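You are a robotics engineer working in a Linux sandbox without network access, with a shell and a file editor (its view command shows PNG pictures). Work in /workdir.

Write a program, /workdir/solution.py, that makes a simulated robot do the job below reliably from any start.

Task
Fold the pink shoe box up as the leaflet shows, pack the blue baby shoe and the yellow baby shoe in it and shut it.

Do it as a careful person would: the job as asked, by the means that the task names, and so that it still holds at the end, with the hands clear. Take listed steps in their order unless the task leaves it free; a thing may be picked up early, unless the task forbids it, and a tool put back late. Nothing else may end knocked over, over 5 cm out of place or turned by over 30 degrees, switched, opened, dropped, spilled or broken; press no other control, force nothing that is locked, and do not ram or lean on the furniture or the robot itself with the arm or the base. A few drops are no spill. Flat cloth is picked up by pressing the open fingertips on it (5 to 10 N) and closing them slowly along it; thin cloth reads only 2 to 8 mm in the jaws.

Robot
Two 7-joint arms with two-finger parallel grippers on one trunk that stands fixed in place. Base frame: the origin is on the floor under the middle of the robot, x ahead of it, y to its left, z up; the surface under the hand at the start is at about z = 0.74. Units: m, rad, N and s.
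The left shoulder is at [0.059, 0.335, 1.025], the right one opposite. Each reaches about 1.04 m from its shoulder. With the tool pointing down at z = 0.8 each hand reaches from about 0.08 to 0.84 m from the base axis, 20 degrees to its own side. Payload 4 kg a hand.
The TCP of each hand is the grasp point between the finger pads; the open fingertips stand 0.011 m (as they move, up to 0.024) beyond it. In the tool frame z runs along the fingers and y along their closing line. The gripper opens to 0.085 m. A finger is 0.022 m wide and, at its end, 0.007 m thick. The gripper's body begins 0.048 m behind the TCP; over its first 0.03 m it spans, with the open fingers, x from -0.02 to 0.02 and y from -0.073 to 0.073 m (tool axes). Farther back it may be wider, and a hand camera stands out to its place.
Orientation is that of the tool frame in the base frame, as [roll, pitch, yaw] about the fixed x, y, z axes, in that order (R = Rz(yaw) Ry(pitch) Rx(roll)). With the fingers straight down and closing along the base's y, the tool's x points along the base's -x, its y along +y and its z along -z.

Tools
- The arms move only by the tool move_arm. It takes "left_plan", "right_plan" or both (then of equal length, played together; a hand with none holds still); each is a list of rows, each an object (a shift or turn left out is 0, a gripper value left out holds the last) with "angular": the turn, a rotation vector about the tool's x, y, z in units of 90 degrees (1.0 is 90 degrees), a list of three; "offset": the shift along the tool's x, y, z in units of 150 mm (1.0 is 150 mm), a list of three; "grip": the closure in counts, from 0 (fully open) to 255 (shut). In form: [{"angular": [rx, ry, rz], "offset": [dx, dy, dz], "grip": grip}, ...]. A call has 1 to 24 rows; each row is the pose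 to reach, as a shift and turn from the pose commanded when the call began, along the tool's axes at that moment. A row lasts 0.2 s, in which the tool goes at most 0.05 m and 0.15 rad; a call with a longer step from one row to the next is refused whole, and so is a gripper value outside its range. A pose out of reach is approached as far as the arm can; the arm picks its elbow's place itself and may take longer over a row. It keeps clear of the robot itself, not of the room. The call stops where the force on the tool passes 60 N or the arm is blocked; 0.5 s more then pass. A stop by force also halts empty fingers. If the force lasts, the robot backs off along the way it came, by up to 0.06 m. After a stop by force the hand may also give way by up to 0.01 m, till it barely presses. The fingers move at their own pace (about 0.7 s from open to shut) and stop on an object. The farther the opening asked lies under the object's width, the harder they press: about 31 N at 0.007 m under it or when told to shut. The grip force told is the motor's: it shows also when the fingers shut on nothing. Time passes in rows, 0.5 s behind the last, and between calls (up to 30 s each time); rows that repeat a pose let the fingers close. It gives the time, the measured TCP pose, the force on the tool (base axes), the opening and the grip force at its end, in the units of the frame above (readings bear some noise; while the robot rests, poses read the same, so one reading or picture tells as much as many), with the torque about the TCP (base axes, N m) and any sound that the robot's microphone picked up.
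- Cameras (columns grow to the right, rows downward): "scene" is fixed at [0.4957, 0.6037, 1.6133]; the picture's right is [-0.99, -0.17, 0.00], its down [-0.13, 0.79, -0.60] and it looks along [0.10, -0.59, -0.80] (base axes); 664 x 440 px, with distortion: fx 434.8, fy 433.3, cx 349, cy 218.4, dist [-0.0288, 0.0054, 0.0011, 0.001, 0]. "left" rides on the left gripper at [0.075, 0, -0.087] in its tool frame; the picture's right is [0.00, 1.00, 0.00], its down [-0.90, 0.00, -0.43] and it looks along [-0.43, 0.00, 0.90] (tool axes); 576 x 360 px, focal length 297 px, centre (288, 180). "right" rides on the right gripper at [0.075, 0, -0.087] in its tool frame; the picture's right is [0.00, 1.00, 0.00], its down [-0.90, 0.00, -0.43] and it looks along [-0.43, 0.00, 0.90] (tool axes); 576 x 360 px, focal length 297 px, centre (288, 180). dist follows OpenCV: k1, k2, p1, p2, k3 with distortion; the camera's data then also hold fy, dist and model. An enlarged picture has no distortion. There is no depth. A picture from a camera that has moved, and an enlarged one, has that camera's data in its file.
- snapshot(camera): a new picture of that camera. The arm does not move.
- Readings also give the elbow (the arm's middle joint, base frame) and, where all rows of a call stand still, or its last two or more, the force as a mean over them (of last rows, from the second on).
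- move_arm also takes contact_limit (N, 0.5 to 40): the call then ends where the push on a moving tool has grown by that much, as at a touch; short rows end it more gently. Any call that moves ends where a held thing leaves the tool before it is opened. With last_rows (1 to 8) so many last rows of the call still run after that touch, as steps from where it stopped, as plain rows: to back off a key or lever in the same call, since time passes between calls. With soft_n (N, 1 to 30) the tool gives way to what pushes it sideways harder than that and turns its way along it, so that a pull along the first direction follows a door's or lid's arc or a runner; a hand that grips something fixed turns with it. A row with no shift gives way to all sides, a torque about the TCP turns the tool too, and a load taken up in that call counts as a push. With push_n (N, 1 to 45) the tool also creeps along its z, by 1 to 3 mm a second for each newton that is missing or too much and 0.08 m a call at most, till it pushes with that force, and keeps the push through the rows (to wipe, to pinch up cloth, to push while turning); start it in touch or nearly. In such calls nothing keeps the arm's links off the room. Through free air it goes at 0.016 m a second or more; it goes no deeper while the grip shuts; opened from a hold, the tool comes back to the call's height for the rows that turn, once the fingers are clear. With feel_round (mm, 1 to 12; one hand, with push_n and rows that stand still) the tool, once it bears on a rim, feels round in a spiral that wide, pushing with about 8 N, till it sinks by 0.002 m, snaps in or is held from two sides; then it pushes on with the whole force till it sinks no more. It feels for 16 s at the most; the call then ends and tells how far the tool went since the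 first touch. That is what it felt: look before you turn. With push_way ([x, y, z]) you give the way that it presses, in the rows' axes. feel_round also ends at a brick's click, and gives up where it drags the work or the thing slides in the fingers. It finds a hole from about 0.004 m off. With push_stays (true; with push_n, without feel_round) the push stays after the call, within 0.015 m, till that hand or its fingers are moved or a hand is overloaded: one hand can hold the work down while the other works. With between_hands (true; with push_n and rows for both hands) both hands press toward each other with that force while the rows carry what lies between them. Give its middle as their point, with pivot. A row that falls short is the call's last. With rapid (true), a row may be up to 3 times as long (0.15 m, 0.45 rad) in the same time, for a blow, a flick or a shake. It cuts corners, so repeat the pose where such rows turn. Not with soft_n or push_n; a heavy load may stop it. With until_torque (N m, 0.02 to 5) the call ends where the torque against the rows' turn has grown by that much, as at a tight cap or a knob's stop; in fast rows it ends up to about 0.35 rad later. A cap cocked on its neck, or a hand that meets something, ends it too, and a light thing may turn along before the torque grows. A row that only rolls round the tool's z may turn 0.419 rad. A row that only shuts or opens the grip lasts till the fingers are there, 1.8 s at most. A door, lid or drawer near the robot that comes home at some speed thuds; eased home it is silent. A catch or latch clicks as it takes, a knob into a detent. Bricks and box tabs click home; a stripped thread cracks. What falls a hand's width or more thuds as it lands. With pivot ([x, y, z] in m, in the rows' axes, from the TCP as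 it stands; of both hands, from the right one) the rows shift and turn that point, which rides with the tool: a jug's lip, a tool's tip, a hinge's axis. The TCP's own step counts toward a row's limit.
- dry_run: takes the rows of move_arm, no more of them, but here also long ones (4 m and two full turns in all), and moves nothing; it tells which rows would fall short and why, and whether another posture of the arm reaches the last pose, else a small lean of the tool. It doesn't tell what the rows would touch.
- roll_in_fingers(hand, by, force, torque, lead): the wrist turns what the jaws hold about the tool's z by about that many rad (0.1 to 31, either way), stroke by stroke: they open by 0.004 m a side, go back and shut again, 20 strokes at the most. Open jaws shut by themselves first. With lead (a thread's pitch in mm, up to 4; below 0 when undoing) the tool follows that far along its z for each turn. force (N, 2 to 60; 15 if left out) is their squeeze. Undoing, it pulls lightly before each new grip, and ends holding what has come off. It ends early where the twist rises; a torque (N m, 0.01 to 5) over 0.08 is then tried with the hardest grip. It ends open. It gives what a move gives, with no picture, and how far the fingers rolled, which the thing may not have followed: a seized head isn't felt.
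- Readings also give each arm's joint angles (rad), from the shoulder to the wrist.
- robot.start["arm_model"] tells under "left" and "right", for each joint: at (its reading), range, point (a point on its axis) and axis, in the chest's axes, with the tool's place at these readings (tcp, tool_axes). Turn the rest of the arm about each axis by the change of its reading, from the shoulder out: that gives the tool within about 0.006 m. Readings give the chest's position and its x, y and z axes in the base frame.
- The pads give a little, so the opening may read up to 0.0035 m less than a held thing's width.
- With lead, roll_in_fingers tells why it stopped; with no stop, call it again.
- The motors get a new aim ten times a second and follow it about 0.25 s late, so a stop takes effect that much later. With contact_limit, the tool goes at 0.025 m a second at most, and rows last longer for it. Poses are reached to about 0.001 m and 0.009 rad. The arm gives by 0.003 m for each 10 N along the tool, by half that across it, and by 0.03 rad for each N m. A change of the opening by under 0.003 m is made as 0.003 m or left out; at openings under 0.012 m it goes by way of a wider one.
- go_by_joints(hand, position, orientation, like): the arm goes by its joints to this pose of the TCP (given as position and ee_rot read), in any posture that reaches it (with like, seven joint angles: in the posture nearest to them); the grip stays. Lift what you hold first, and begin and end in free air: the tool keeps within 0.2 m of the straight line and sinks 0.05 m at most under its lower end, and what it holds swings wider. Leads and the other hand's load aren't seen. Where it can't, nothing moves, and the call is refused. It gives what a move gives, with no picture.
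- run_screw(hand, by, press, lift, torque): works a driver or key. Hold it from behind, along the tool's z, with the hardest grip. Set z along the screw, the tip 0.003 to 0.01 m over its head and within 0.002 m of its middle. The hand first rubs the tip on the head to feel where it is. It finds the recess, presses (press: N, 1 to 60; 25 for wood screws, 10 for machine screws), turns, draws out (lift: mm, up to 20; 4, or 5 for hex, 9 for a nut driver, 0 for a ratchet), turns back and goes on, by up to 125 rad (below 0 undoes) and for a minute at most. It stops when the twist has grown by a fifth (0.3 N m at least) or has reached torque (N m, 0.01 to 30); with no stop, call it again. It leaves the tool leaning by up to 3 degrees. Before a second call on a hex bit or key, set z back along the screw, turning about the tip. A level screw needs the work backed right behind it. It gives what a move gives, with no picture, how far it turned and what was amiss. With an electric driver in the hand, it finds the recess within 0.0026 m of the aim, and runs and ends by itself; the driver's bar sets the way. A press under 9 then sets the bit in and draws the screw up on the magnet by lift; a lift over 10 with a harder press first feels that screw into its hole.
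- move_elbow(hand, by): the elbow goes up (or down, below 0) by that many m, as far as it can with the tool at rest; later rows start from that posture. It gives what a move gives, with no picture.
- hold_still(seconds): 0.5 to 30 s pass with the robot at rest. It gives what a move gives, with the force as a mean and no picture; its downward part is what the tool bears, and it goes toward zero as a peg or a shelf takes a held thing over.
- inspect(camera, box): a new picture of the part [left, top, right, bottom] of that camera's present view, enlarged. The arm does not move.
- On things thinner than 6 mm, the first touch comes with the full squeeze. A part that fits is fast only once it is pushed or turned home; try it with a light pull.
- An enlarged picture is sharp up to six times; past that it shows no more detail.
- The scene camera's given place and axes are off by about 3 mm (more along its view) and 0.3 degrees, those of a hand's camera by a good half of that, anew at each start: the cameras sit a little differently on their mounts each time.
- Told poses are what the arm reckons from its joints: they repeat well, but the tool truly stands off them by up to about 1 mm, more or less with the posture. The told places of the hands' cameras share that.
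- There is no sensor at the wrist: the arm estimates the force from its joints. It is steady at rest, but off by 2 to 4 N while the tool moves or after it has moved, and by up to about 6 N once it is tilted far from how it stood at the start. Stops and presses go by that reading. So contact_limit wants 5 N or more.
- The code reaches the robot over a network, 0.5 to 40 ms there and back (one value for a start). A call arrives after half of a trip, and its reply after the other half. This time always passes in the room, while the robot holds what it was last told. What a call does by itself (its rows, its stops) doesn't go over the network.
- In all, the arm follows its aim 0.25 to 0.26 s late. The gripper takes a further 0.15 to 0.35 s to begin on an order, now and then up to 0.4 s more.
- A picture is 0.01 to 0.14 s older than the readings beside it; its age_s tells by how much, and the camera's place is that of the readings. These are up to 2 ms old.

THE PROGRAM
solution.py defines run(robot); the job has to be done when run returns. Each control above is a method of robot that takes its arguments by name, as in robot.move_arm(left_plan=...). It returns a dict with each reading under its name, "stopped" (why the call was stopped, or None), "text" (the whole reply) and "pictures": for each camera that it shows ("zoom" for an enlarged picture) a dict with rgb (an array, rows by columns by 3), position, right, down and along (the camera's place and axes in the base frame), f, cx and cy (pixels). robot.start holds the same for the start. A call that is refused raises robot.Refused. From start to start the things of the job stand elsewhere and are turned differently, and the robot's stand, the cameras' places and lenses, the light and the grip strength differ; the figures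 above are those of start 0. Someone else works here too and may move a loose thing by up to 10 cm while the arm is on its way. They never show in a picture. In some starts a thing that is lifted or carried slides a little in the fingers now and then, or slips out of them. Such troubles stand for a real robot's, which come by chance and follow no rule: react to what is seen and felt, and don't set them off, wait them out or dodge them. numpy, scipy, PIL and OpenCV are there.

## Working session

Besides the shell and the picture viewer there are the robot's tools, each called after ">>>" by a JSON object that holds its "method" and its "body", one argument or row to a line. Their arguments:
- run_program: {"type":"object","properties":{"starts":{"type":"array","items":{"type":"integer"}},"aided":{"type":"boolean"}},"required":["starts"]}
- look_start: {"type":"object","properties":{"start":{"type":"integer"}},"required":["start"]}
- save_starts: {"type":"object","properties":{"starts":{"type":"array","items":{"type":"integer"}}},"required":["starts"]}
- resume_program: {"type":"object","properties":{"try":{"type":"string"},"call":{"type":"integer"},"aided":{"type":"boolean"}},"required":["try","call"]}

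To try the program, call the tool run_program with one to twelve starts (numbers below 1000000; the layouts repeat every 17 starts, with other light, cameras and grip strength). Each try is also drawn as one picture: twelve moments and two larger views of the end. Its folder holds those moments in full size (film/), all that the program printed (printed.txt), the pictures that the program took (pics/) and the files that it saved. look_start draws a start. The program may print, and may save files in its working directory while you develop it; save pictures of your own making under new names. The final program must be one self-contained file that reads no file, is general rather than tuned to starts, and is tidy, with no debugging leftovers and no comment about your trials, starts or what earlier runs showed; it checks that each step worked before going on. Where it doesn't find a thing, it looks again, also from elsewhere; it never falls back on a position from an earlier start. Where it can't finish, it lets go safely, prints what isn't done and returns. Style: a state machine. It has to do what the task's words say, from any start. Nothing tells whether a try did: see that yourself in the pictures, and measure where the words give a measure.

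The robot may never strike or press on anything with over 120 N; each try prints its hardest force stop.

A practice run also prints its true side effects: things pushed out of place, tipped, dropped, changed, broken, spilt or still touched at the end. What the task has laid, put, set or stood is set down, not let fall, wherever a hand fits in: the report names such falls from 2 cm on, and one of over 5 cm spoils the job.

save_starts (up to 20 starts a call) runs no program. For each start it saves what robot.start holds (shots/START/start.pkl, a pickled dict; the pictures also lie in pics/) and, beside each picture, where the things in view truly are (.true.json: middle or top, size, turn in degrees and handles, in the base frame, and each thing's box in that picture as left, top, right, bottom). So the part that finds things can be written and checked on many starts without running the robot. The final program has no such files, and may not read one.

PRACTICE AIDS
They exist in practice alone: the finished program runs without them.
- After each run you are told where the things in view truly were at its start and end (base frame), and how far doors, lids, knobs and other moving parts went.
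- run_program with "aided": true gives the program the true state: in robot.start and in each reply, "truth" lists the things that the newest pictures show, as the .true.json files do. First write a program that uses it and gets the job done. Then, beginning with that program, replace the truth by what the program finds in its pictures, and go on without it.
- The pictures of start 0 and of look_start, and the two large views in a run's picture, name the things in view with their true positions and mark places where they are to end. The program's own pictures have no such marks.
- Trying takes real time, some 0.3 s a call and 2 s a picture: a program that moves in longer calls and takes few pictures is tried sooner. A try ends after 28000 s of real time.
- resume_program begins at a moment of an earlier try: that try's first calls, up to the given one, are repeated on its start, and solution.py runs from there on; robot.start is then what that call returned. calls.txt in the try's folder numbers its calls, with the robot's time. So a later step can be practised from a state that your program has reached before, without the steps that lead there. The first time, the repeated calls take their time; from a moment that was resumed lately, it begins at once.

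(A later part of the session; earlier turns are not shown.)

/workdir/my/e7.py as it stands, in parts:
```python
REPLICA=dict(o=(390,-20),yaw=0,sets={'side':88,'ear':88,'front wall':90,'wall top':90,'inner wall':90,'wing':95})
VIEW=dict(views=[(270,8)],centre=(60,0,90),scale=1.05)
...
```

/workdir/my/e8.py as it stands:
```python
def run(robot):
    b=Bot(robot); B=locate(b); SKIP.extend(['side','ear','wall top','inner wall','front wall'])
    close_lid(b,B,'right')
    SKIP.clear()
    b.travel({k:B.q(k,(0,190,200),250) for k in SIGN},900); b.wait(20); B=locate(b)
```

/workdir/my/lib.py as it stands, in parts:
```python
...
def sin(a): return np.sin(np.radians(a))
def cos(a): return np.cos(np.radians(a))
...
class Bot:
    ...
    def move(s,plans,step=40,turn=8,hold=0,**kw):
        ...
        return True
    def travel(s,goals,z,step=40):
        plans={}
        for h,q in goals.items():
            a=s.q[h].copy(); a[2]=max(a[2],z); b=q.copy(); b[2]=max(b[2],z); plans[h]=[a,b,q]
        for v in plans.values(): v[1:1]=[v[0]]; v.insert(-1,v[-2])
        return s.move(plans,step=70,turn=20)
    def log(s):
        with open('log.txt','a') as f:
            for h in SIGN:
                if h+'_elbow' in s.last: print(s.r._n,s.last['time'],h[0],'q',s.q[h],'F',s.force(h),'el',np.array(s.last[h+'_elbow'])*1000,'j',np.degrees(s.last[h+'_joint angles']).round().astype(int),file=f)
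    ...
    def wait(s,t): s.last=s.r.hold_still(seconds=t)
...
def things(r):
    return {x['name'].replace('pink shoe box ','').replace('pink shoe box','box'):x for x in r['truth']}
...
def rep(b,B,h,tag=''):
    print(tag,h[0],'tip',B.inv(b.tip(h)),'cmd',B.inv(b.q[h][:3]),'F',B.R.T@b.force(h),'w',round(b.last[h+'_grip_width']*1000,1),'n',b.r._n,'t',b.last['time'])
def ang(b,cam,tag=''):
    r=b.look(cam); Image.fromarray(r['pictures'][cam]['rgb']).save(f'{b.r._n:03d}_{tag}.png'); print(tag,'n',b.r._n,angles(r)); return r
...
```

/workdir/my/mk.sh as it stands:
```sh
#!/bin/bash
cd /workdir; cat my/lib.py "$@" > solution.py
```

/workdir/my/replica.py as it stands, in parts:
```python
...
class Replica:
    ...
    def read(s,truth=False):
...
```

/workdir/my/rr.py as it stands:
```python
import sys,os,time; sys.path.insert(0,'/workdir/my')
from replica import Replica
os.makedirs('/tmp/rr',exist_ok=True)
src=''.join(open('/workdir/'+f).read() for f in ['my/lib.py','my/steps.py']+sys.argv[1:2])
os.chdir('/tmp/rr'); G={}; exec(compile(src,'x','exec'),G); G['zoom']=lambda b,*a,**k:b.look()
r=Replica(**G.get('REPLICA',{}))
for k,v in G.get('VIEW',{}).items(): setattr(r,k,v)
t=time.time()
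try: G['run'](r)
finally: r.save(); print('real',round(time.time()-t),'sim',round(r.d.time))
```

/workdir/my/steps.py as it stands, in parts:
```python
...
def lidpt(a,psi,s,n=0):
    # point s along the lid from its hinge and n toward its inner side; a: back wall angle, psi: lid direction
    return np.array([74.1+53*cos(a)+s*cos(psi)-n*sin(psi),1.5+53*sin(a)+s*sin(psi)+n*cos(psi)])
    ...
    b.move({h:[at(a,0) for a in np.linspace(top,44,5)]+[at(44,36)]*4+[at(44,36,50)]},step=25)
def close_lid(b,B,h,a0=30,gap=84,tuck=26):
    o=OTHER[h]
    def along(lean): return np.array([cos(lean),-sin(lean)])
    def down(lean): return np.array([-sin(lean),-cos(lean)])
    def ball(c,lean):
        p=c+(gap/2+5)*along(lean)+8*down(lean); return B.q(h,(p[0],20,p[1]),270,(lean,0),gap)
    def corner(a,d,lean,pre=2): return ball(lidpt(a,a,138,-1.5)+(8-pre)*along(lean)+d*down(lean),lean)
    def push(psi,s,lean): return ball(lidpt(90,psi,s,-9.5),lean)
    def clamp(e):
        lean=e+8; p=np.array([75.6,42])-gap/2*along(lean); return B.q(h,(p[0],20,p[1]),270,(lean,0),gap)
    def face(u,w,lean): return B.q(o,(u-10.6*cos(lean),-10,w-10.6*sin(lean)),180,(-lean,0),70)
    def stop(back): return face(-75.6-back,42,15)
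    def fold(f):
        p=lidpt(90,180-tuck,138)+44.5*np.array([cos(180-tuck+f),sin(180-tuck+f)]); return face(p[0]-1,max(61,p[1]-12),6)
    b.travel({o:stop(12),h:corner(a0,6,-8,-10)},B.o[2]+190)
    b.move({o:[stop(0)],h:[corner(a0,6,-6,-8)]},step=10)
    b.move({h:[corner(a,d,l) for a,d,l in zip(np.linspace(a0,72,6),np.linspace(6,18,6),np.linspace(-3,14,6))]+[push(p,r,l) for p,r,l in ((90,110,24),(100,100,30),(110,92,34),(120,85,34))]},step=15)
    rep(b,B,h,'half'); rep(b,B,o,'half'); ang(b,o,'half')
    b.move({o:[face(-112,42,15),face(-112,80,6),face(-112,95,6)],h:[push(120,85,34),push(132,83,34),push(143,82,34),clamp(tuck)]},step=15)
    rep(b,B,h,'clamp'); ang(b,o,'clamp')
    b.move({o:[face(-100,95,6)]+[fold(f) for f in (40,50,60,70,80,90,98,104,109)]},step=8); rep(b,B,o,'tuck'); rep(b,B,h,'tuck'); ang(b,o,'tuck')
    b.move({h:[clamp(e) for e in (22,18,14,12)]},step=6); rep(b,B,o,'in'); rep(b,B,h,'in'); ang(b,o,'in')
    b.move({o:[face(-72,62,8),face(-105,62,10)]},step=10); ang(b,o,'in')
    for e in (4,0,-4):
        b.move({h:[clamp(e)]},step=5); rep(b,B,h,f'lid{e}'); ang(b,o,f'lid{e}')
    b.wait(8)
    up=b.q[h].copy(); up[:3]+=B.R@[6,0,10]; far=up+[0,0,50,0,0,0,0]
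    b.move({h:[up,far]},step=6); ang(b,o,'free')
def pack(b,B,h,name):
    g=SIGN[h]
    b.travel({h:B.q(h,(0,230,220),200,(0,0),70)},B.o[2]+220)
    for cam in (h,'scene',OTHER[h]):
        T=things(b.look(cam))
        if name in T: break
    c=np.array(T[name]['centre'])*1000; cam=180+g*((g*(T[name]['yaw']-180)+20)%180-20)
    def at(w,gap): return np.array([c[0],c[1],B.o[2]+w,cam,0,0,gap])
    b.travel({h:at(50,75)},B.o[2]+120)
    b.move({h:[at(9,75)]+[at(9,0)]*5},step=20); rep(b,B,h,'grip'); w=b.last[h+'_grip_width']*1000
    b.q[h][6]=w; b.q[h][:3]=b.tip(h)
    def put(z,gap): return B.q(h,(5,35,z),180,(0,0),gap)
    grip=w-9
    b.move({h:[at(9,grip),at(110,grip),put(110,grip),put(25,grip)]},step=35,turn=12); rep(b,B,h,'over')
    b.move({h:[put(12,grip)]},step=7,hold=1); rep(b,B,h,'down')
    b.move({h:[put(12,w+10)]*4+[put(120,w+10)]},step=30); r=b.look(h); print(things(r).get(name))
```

View /workdir/my/t.png

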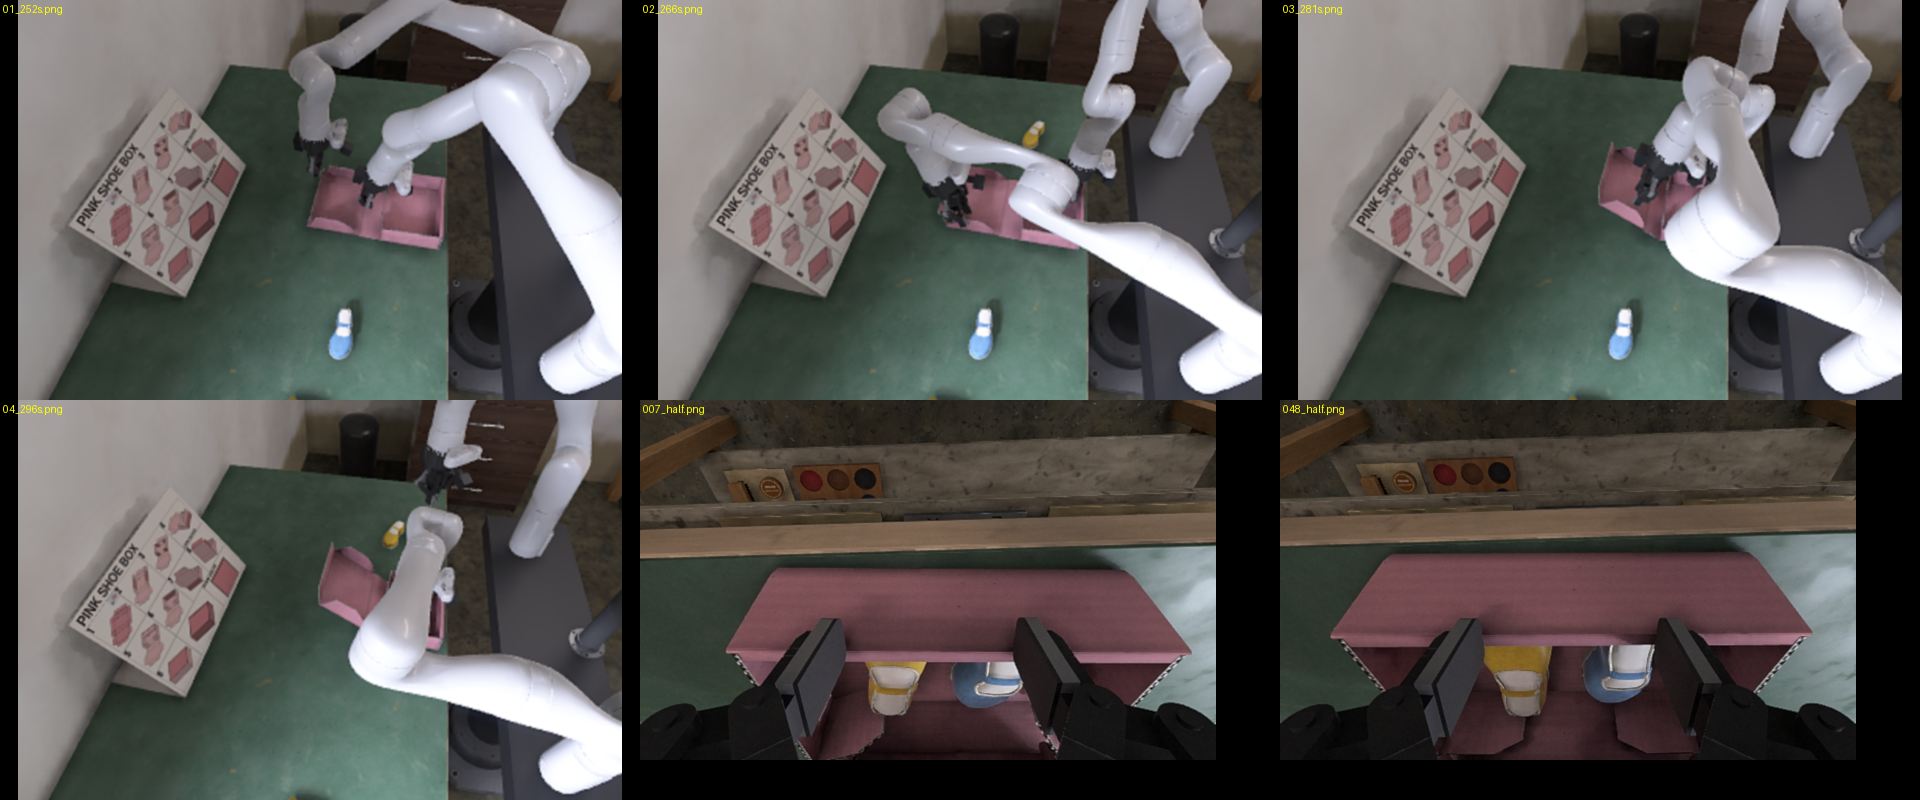

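```bash
cd /workdir && python3 - <<'E'
s=open('my/lib.py').read()
a=s.index("    def travel("); z=s.index("    def log(")
s=s[:a]+'''    def travel(s,goals,z,step=40):
        plans={}
        for h,q in goals.items():
            a=s.q[h].copy(); a[2]=max(a[2],z); b=q.copy(); b[2]=max(b[2],z); plans[h]=[a,a,b]
        s.move(plans,step=70,turn=20)
        if any(q[2]<z-0.5 for q in goals.values()): s.move({h:[q] for h,q in goals.items()},step=step)
'''+s[z:]
open('my/lib.py','w').write(s)
s=open('my/steps.py').read()
a=s.index("def close_lid("); z=s.index("def pack(")
s=s[:a]+'''def close_lid(b,B,h,a0=33,gap=84,tuck=26,v=38):
    o=OTHER[h]
    def finger(p,lean,spin=0):
        # p: middle of the outer finger's end
        half=gap/2+3; d=half*sin(spin)
        return B.q(h,(p[0]+d*cos(lean),v-half*cos(spin),p[1]-d*sin(lean)),180+spin,(lean,0),gap)
    def along(lean): return np.array([cos(lean),-sin(lean)])
    def down(lean): return np.array([-sin(lean),-cos(lean)])
    def corner(a,d,lean,pre=1): return finger(lidpt(a,a,138,-1.5)+(10.6-pre)*along(lean)+d*down(lean),lean)
    def push(psi,s,lean,spin=0): return finger(lidpt(90,psi,s,-1.5)+(10.6*cos(spin)+3.5*sin(spin))*along(lean),lean,spin)
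    def clamp(e):
        lean=e+8; return finger(np.array([75.6,42])-(gap+3)*along(lean),lean,90)
    def face(u,w,lean,side=28,gap=56): return B.q(o,(u-10.6*cos(lean),-side,w-10.6*sin(lean)),180,(-lean,0),gap)
    def stop(back): return face(-75.6-back,42,15,0,80)
    def fold(f):
        p=lidpt(90,180-tuck,138)+44.5*np.array([cos(180-tuck+f),sin(180-tuck+f)]); return face(p[0]-1,max(61,p[1]-12),6)
    b.travel({o:stop(14),h:corner(a0,22,-5,-24)},B.o[2]+185)
    b.move({o:[stop(0)],h:[corner(a0,22,0,-14)]},step=10); rep(b,B,o,'stop'); ang(b,o,'stop')
    b.move({h:[corner(a,d,l) for a,d,l in zip(np.linspace(a0,70,5),np.linspace(22,15,5),np.linspace(0,14,5))]},step=15); rep(b,B,h,'a70'); ang(b,o,'a70')
    b.move({h:[corner(80,17,18)]+[push(p,r,l) for p,r,l in ((92,116,22),(98,104,26),(104,92,30),(110,84,32),(118,82,34))]},step=15)
    rep(b,B,h,'half'); rep(b,B,o,'half'); ang(b,o,'half')
    b.move({h:[push(118+k,82,34,15*k) for k in range(1,7)]},step=25); rep(b,B,h,'spun'); ang(b,o,'spun')
    b.move({o:[face(-112,42,15),face(-112,80,6),face(-112,95,6)],h:[push(124,82,34,90),push(134,82,34,90),push(144,82,34,90),clamp(tuck)]},step=15)
    rep(b,B,h,'clamp'); r=ang(b,o,'clamp')
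    if things(r).get('back wall',{'now':90})['now']<75 or np.linalg.norm(np.array(things(r)['box']['centre'][:2])*1000-B.o[:2])>15: raise SystemExit('lost')
    b.move({o:[face(-100,95,6)]+[fold(f) for f in (40,50,60,70,80,90,98,104,109)]},step=8); rep(b,B,o,'tuck'); rep(b,B,h,'tuck'); ang(b,o,'tuck')
    b.move({h:[clamp(e) for e in (22,18,14)]},step=6); rep(b,B,o,'in'); rep(b,B,h,'in'); ang(b,o,'in')
    b.move({o:[face(-72,62,10),face(-115,62,14)]},step=10); ang(b,o,'in')
    for e in (6,0,-4):
        b.move({h:[clamp(e)]},step=5); rep(b,B,h,f'lid{e}'); ang(b,o,f'lid{e}')
    b.wait(8)
    up=b.q[h].copy(); up[:3]+=B.R@[3,0,9]; far=up.copy(); far[:3]+=B.R@[8,0,40]
    b.move({h:[up,far]},step=6); ang(b,o,'free')
'''+s[z:]
open('my/steps.py','w').write(s)
E
sed -i "s/'wing':95})/'wing':95},shoes=[(395,15,0),(395,-55,0)])/" my/e7.py; python3 my/rr.py my/e7.py 2>&1 | cut -c1-160 | tail -42; my/mk.sh my/steps.py my/e8.py
```

```text
   [click]
locate left [390. -20.] 0.0 front_wall=90 inner_wall=90 Lfront_ear=88 Llid_wing=95 Lside=88 Rfront_ear=88 Rlid_wing=95 Rside=88 wall_top=90 | box [0.39, -0.02, 
     . 6 REACH right:732
     . 7 REACH right:727
     . 8 REACH right:719
     . 9 REACH right:719
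over r tip [272.6 -60.2  34.2] cmd [269.2 -60.   33.9] F [ 4.4 -0.3  0.7] w 0 n 10 t 16.8
flap n 11 Llid_wing=95 lid_flap=90 Rlid_wing=95 | box [0.386, -0.018, 0.741] -90.6 tilt 0
locate left [386.1 -18.4] -0.7 Llid_wing=95 lid_flap=49 Rlid_wing=95 | box [0.386, -0.018, 0.741] -90.6 tilt 0 n 15
     . 17 Rpadp>shoe1:41 Rpadm>shoe1:33
     . 18 Rpadp>shoe1:72 Rpadm>shoe1:65
     . 19 Rpadp>shoe1:70 Rpadm>shoe1:65 REACH left:730
     . 20 REACH left:724 Rpadp>shoe1:66 Rpadm>shoe1:57
     . 21 REACH left:720 Rpadp>shoe1:81 Rpadm>shoe1:70
wing l tip [207.1  90.3  19.5] cmd [207.1  90.3  19.5] F [ 0. -0. -0.] w 0 n 21 t 29.1
     . 22 Rpadp>shoe1:90 Rpadm>shoe1:77 NEAR left outerm/right palm:25 NEAR left outerm/right outerp:23
     . 23 Rpadp>shoe1:85 Rpadm>shoe1:76 NEAR left outerm/right outerp:23
raised l tip [ 70.1  90.3 135.7] cmd [ 70.1  90.3 135.7] F [-0. -0. -0.] w 0 n 23 t 36.2
raised n 24 Llid_wing=95 lid_flap=49 Rlid_wing=95 | box [0.322, 0.0, 0.741] -79.4 tilt 0
     . 25 Rpadp>shoe1:87 Rpadm>shoe1:77 NEAR left outerm/right palm:24
     . 26 Rpadp>shoe1:61 Rpadm>shoe1:54 NEAR left module/right outerp:27
locate left [319.9  -4.8] 15.3 Llid_wing=95 lid_flap=49 Rlid_wing=95 | box [0.32, -0.005, 0.741] -74.7 tilt 0 n 27
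stop l tip [-85.8   0.   39.3] cmd [-85.8  -0.   39.3] F [-0.  0. -0.] w 80.0 n 30 t 46.3
stop n 31 Llid_wing=95 lid_flap=49 Rlid_wing=95 | box [0.32, -0.005, 0.741] -74.7 tilt 0
a70 r tip [146.5   7.  163.6] cmd [146.5   7.  163.6] F [-0.  0. -0.] w 84.0 n 32 t 49.4
a70 n 33 Llid_wing=95 lid_flap=49 Rlid_wing=95 | box [0.32, -0.005, 0.741] -74.7 tilt 0
half r tip [ 45.7   7.  121.7] cmd [ 45.7   7.  121.7] F [-0. -0.  0.] w 84.0 n 34 t 52.3
half l tip [-85.8   0.   39.3] cmd [-85.8  -0.   39.3] F [-0.  0.  0.] w 80.0 n 34 t 52.3
half n 35 Llid_wing=95 lid_flap=49 Rlid_wing=95 | box [0.32, -0.005, 0.741] -74.7 tilt 0
spun r tip [ 69.7 -38.   96.2] cmd [ 69.7 -38.   96.2] F [-0. -0.  0.] w 84.0 n 36 t 56.4
spun n 37 Llid_wing=95 lid_flap=49 Rlid_wing=95 | box [0.32, -0.005, 0.741] -74.7 tilt 0
clamp r tip [ 40.8 -38.   65.5] cmd [ 40.8 -38.   65.5] F [ 0.1 -0.   0. ] w 84.0 n 38 t 58.7
clamp n 39 Llid_wing=95 lid_flap=49 Rlid_wing=95 | box [0.32, -0.006, 0.741] -74.9 tilt 0
real 10 sim 59
lost
```

```bash
cd /workdir && ls && ls my && cat my/lib.py
```

```text
my
pics
runs
shots
solution.py
start0
blank.png
e1.py
e2.py
e3.py
e4.py
e5.py
e6.py
e7.py
e8.py
geo.py
hand.png
leaf.png
lib.py
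mk.sh
rect.py
replica.py
rr.py
scenes0.png
scenes1.png
scenes2.png
steps.py
summ.py
t.png
tile.py
u.png
import re
import numpy as np
from scipy.spatial.transform import Rotation as Rot
from PIL import Image
np.set_printoptions(precision=1,suppress=True,linewidth=200)
MM=1e-3
SIGN={'left':1,'right':-1}; OTHER={'left':'right','right':'left'}
def sin(a): return np.sin(np.radians(a))
def cos(a): return np.cos(np.radians(a))
def rv(v): return Rot.from_rotvec(v).as_matrix()
def rz(a): return rv([0,0,np.radians(a)])
def logR(R): return Rot.from_matrix(R).as_rotvec()
def reach(gap): return 24-56.93+np.sqrt(57.15**2-(gap/2-5)**2)
def axes(q):
    return rv(np.radians([-q[5],q[4],0]))@rz(q[3])@np.diag([1.,-1,-1])
def tcp(q):
    R=axes(q); return (q[:3]-R[:,2]*reach(q[6]))*MM,R
class Box:
    def __init__(s,o,yaw): s.o=np.array(o,float); s.yaw=yaw; s.R=rz(yaw)
    def P(s,p): return s.o+s.R@np.asarray(p,float)
    def inv(s,p): return s.R.T@(np.asarray(p)-s.o)
    def q(s,h,tip,cam=180,lean=(0,0),gap=0):
        """pose written for the left hand; mirrored for the right"""
        g=SIGN[h]; l=s.R@[lean[0],g*lean[1],0]
        return np.array([*s.P([tip[0],g*tip[1],tip[2]]),180+g*(cam-180)+s.yaw,l[0],l[1],gap])
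class Bot:
    def __init__(s,robot):
        s.r=robot; s.last=robot.start; s.q={}; s.cmd={}; s.pics=dict(robot.start.get('pictures',{}))
        if 'left_position' not in s.last: s.wait(0.5)
        if 'scene' not in s.pics: s.look()
        for h in SIGN: s.sync(h,s.last[h+'_grip_width']*1000)
    def meas(s,h):
        return np.array(s.last[h+'_position']),Rot.from_euler('xyz',s.last[h+'_ee_rot']).as_matrix()
    def force(s,h): return np.array(s.last[h+'_force'])
    def tip(s,h):
        p,R=s.meas(h); return p/MM+R[:,2]*reach(min(85,s.last[h+'_grip_width']*1000))
    def sync(s,h,gap=None):
        p,R=s.cmd[h]=s.meas(h)
        gap=min(85,s.q[h][6] if gap is None else gap)
        up=-R[:,2]; a=np.degrees(np.arccos(np.clip(up[2],-1,1))); l=up[:2]/max(1e-9,np.hypot(*up[:2]))*a
        x=rv(np.radians([-l[1],l[0],0])).T@R[:,0]; c=np.degrees(np.arctan2(x[1],x[0]))
        mid=s.q[h][3] if h in s.q else 180+SIGN[h]*125
        s.q[h]=np.array([*(p/MM+R[:,2]*reach(gap)),mid+(c-mid+180)%360-180,*l,gap])
    def rows(s,plans,step,turn,hold):
        rows={h:[] for h in plans}; cur={h:s.q[h] for h in plans}
        for i in range(max(len(v) for v in plans.values())):
            n=1; to={h:v[min(i,len(v)-1)] for h,v in plans.items()}
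            for h in plans:
                d=to[h]-cur[h]; ang=np.hypot(d[3],np.hypot(d[4],d[5]))*1.1
                n=max(n,np.ceil((np.linalg.norm(d[:3])+0.42*np.hypot(d[4],d[5]))/step-1e-6),np.ceil(ang/turn-1e-6))
            for h in plans:
                rows[h]+=[cur[h]+(to[h]-cur[h])*k/n for k in range(1,int(n)+1)]
            cur=to
        return {h:v+[v[-1]]*hold for h,v in rows.items()}
    def move(s,plans,step=40,turn=8,hold=0,**kw):
        rows=s.rows(plans,step,turn,hold)
        while len(next(iter(rows.values()))):
            args=dict(kw)
            if step>48 or turn>8.5: args['rapid']=True
            for h in rows:
                p0,R0=s.cmd[h]; out=[]
                for q in rows[h][:24]:
                    p,R=tcp(q)
                    out.append(dict(offset=(R0.T@(p-p0)/0.15).tolist(),angular=(logR(R0.T@R)/(np.pi/2)).tolist(),grip=int(np.clip(round(255-3*q[6]),0,255))))
                args[h+'_plan']=out
            s.last=s.r.move_arm(**args)
            for h in rows: s.q[h]=rows[h][:24][-1]; s.cmd[h]=tcp(s.q[h])
            extra=[l for l in s.last['text'].split('\n') if not l.startswith(('stops so far','time','left_','right_','chest','left joints','right joints'))]
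            if extra: print('   TEXT',s.r._n,extra)
            s.log()
            if s.last['stopped']:
                wanted=dict(s.q)
                for h in SIGN: s.sync(h)
                if 'left the tool' not in s.last['stopped']: raise SystemExit('stopped')
                k=int(re.search(r'stopped in row (\d+)',s.last['text']).group(1))-1
                rows=s.rows({h:rows[h][k:] if h in rows else [wanted[h]] for h in SIGN},max(step,20),turn,0)
            elif 'out of reach' in s.last['text']:
                raise SystemExit('reach')
            else: rows={h:v[24:] for h,v in rows.items()}
        return True
    def travel(s,goals,z,step=40):
        plans={}
        for h,q in goals.items():
            a=s.q[h].copy(); a[2]=max(a[2],z); b=q.copy(); b[2]=max(b[2],z); plans[h]=[a,a,b]
        s.move(plans,step=70,turn=20)
        if any(q[2]<z-0.5 for q in goals.values()): s.move({h:[q] for h,q in goals.items()},step=step)
    def log(s):
        with open('log.txt','a') as f:
            for h in SIGN:
                if h+'_elbow' in s.last: print(s.r._n,s.last['time'],h[0],'q',s.q[h],'F',s.force(h),'el',np.array(s.last[h+'_elbow'])*1000,'j',np.degrees(s.last[h+'_joint angles']).round().astype(int),file=f)
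    def elbow(s,h,by=0.2):
        if 'left_elbow' in s.last:
            s.last=s.r.move_elbow(hand=h,by=by); s.log()
    def wait(s,t): s.last=s.r.hold_still(seconds=t)
    def look(s,cam='scene'):
        r=s.r.snapshot(camera=cam); s.pics[cam]=r['pictures'][cam]; return r
SKIP=['back ear']
def things(r):
    return {x['name'].replace('pink shoe box ','').replace('pink shoe box','box'):x for x in r['truth']}
def angles(r,skip=None):
    T=things(r)
    return ' '.join(f"{n.replace('left ','L').replace('right ','R').replace(' ','_')}={t['now']:.0f}" for n,t in sorted(T.items()) if 'now' in t and abs(t['now'])>0.9 and not any(k in n for k in SKIP))+(f" | box {T['box']['centre']} {T['box']['yaw']} tilt {T['box']['tilt']}" if 'box' in T else '')
def truebox(r):
    T=things(r); c=np.array(T['box']['centre'])*1000; ds=[]
    for n,key,u,v in [('back wall','pivot',74.1,0),('front wall','pivot',-74.1,0),('left side','pivot',0,96.5),('right side','pivot',0,-96.5),('box','centre',0,0)]:
        if n in T: ds.append((u,v,*(np.array(T[n][key][:2])*1000)))
    if 'lid' in T and 'back wall' in T and abs(T['back wall']['now'])<1 and abs(T['lid']['now'])<1: ds.append((196.2,0,*(np.array(T['lid']['centre'][:2])*1000)))
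    ds=np.array(ds); A=ds[:,:2]; B=ds[:,2:]
    a=A-A.mean(0); b=B-B.mean(0)
    yaw=np.degrees(np.arctan2((a[:,0]*b[:,1]-a[:,1]*b[:,0]).sum(),(a*b).sum())) if len(ds)>1 else (T['box']['yaw']+180)%180-90
    return Box([*(B.mean(0)-rz(yaw)[:2,:2]@A.mean(0)),740],yaw)
def zoom(bot,cam,p,half,name=None):
    pic=bot.pics[cam]
    d=p*MM-pic['position']; z=d@pic['along']
    x=pic['cx']+pic['f']*(d@pic['right'])/z; y=pic['cy']+pic['f']*(d@pic['down'])/z
    H,W=pic['rgb'].shape[:2]; a=half*MM*pic['f']/z; b=a*H/W
    r=bot.r.inspect(camera=cam,box=[int(max(0,x-a)),int(max(0,y-b)),int(min(W,x+a)),int(min(H,y+b))])
    if name: Image.fromarray(r['pictures']['zoom']['rgb']).save(name+'.png')
    return r
def rep(b,B,h,tag=''):
    print(tag,h[0],'tip',B.inv(b.tip(h)),'cmd',B.inv(b.q[h][:3]),'F',B.R.T@b.force(h),'w',round(b.last[h+'_grip_width']*1000,1),'n',b.r._n,'t',b.last['time'])
def ang(b,cam,tag=''):
    r=b.look(cam); Image.fromarray(r['pictures'][cam]['rgb']).save(f'{b.r._n:03d}_{tag}.png'); print(tag,'n',b.r._n,angles(r)); return r
def locate(b):
    seen={}
    for cam in ('left','right','scene'):
        r=b.look(cam); seen.update({t['name']:t for t in r['truth']}); r=dict(truth=list(seen.values())); T=things(r)
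        if 'box' in T and sum(n in T for n in ('box','back wall','front wall','left side','right side'))>=3: break
    B=truebox(r); print('locate',cam,B.o[:2],round(B.yaw,1),angles(r),'n',b.r._n); return B
```

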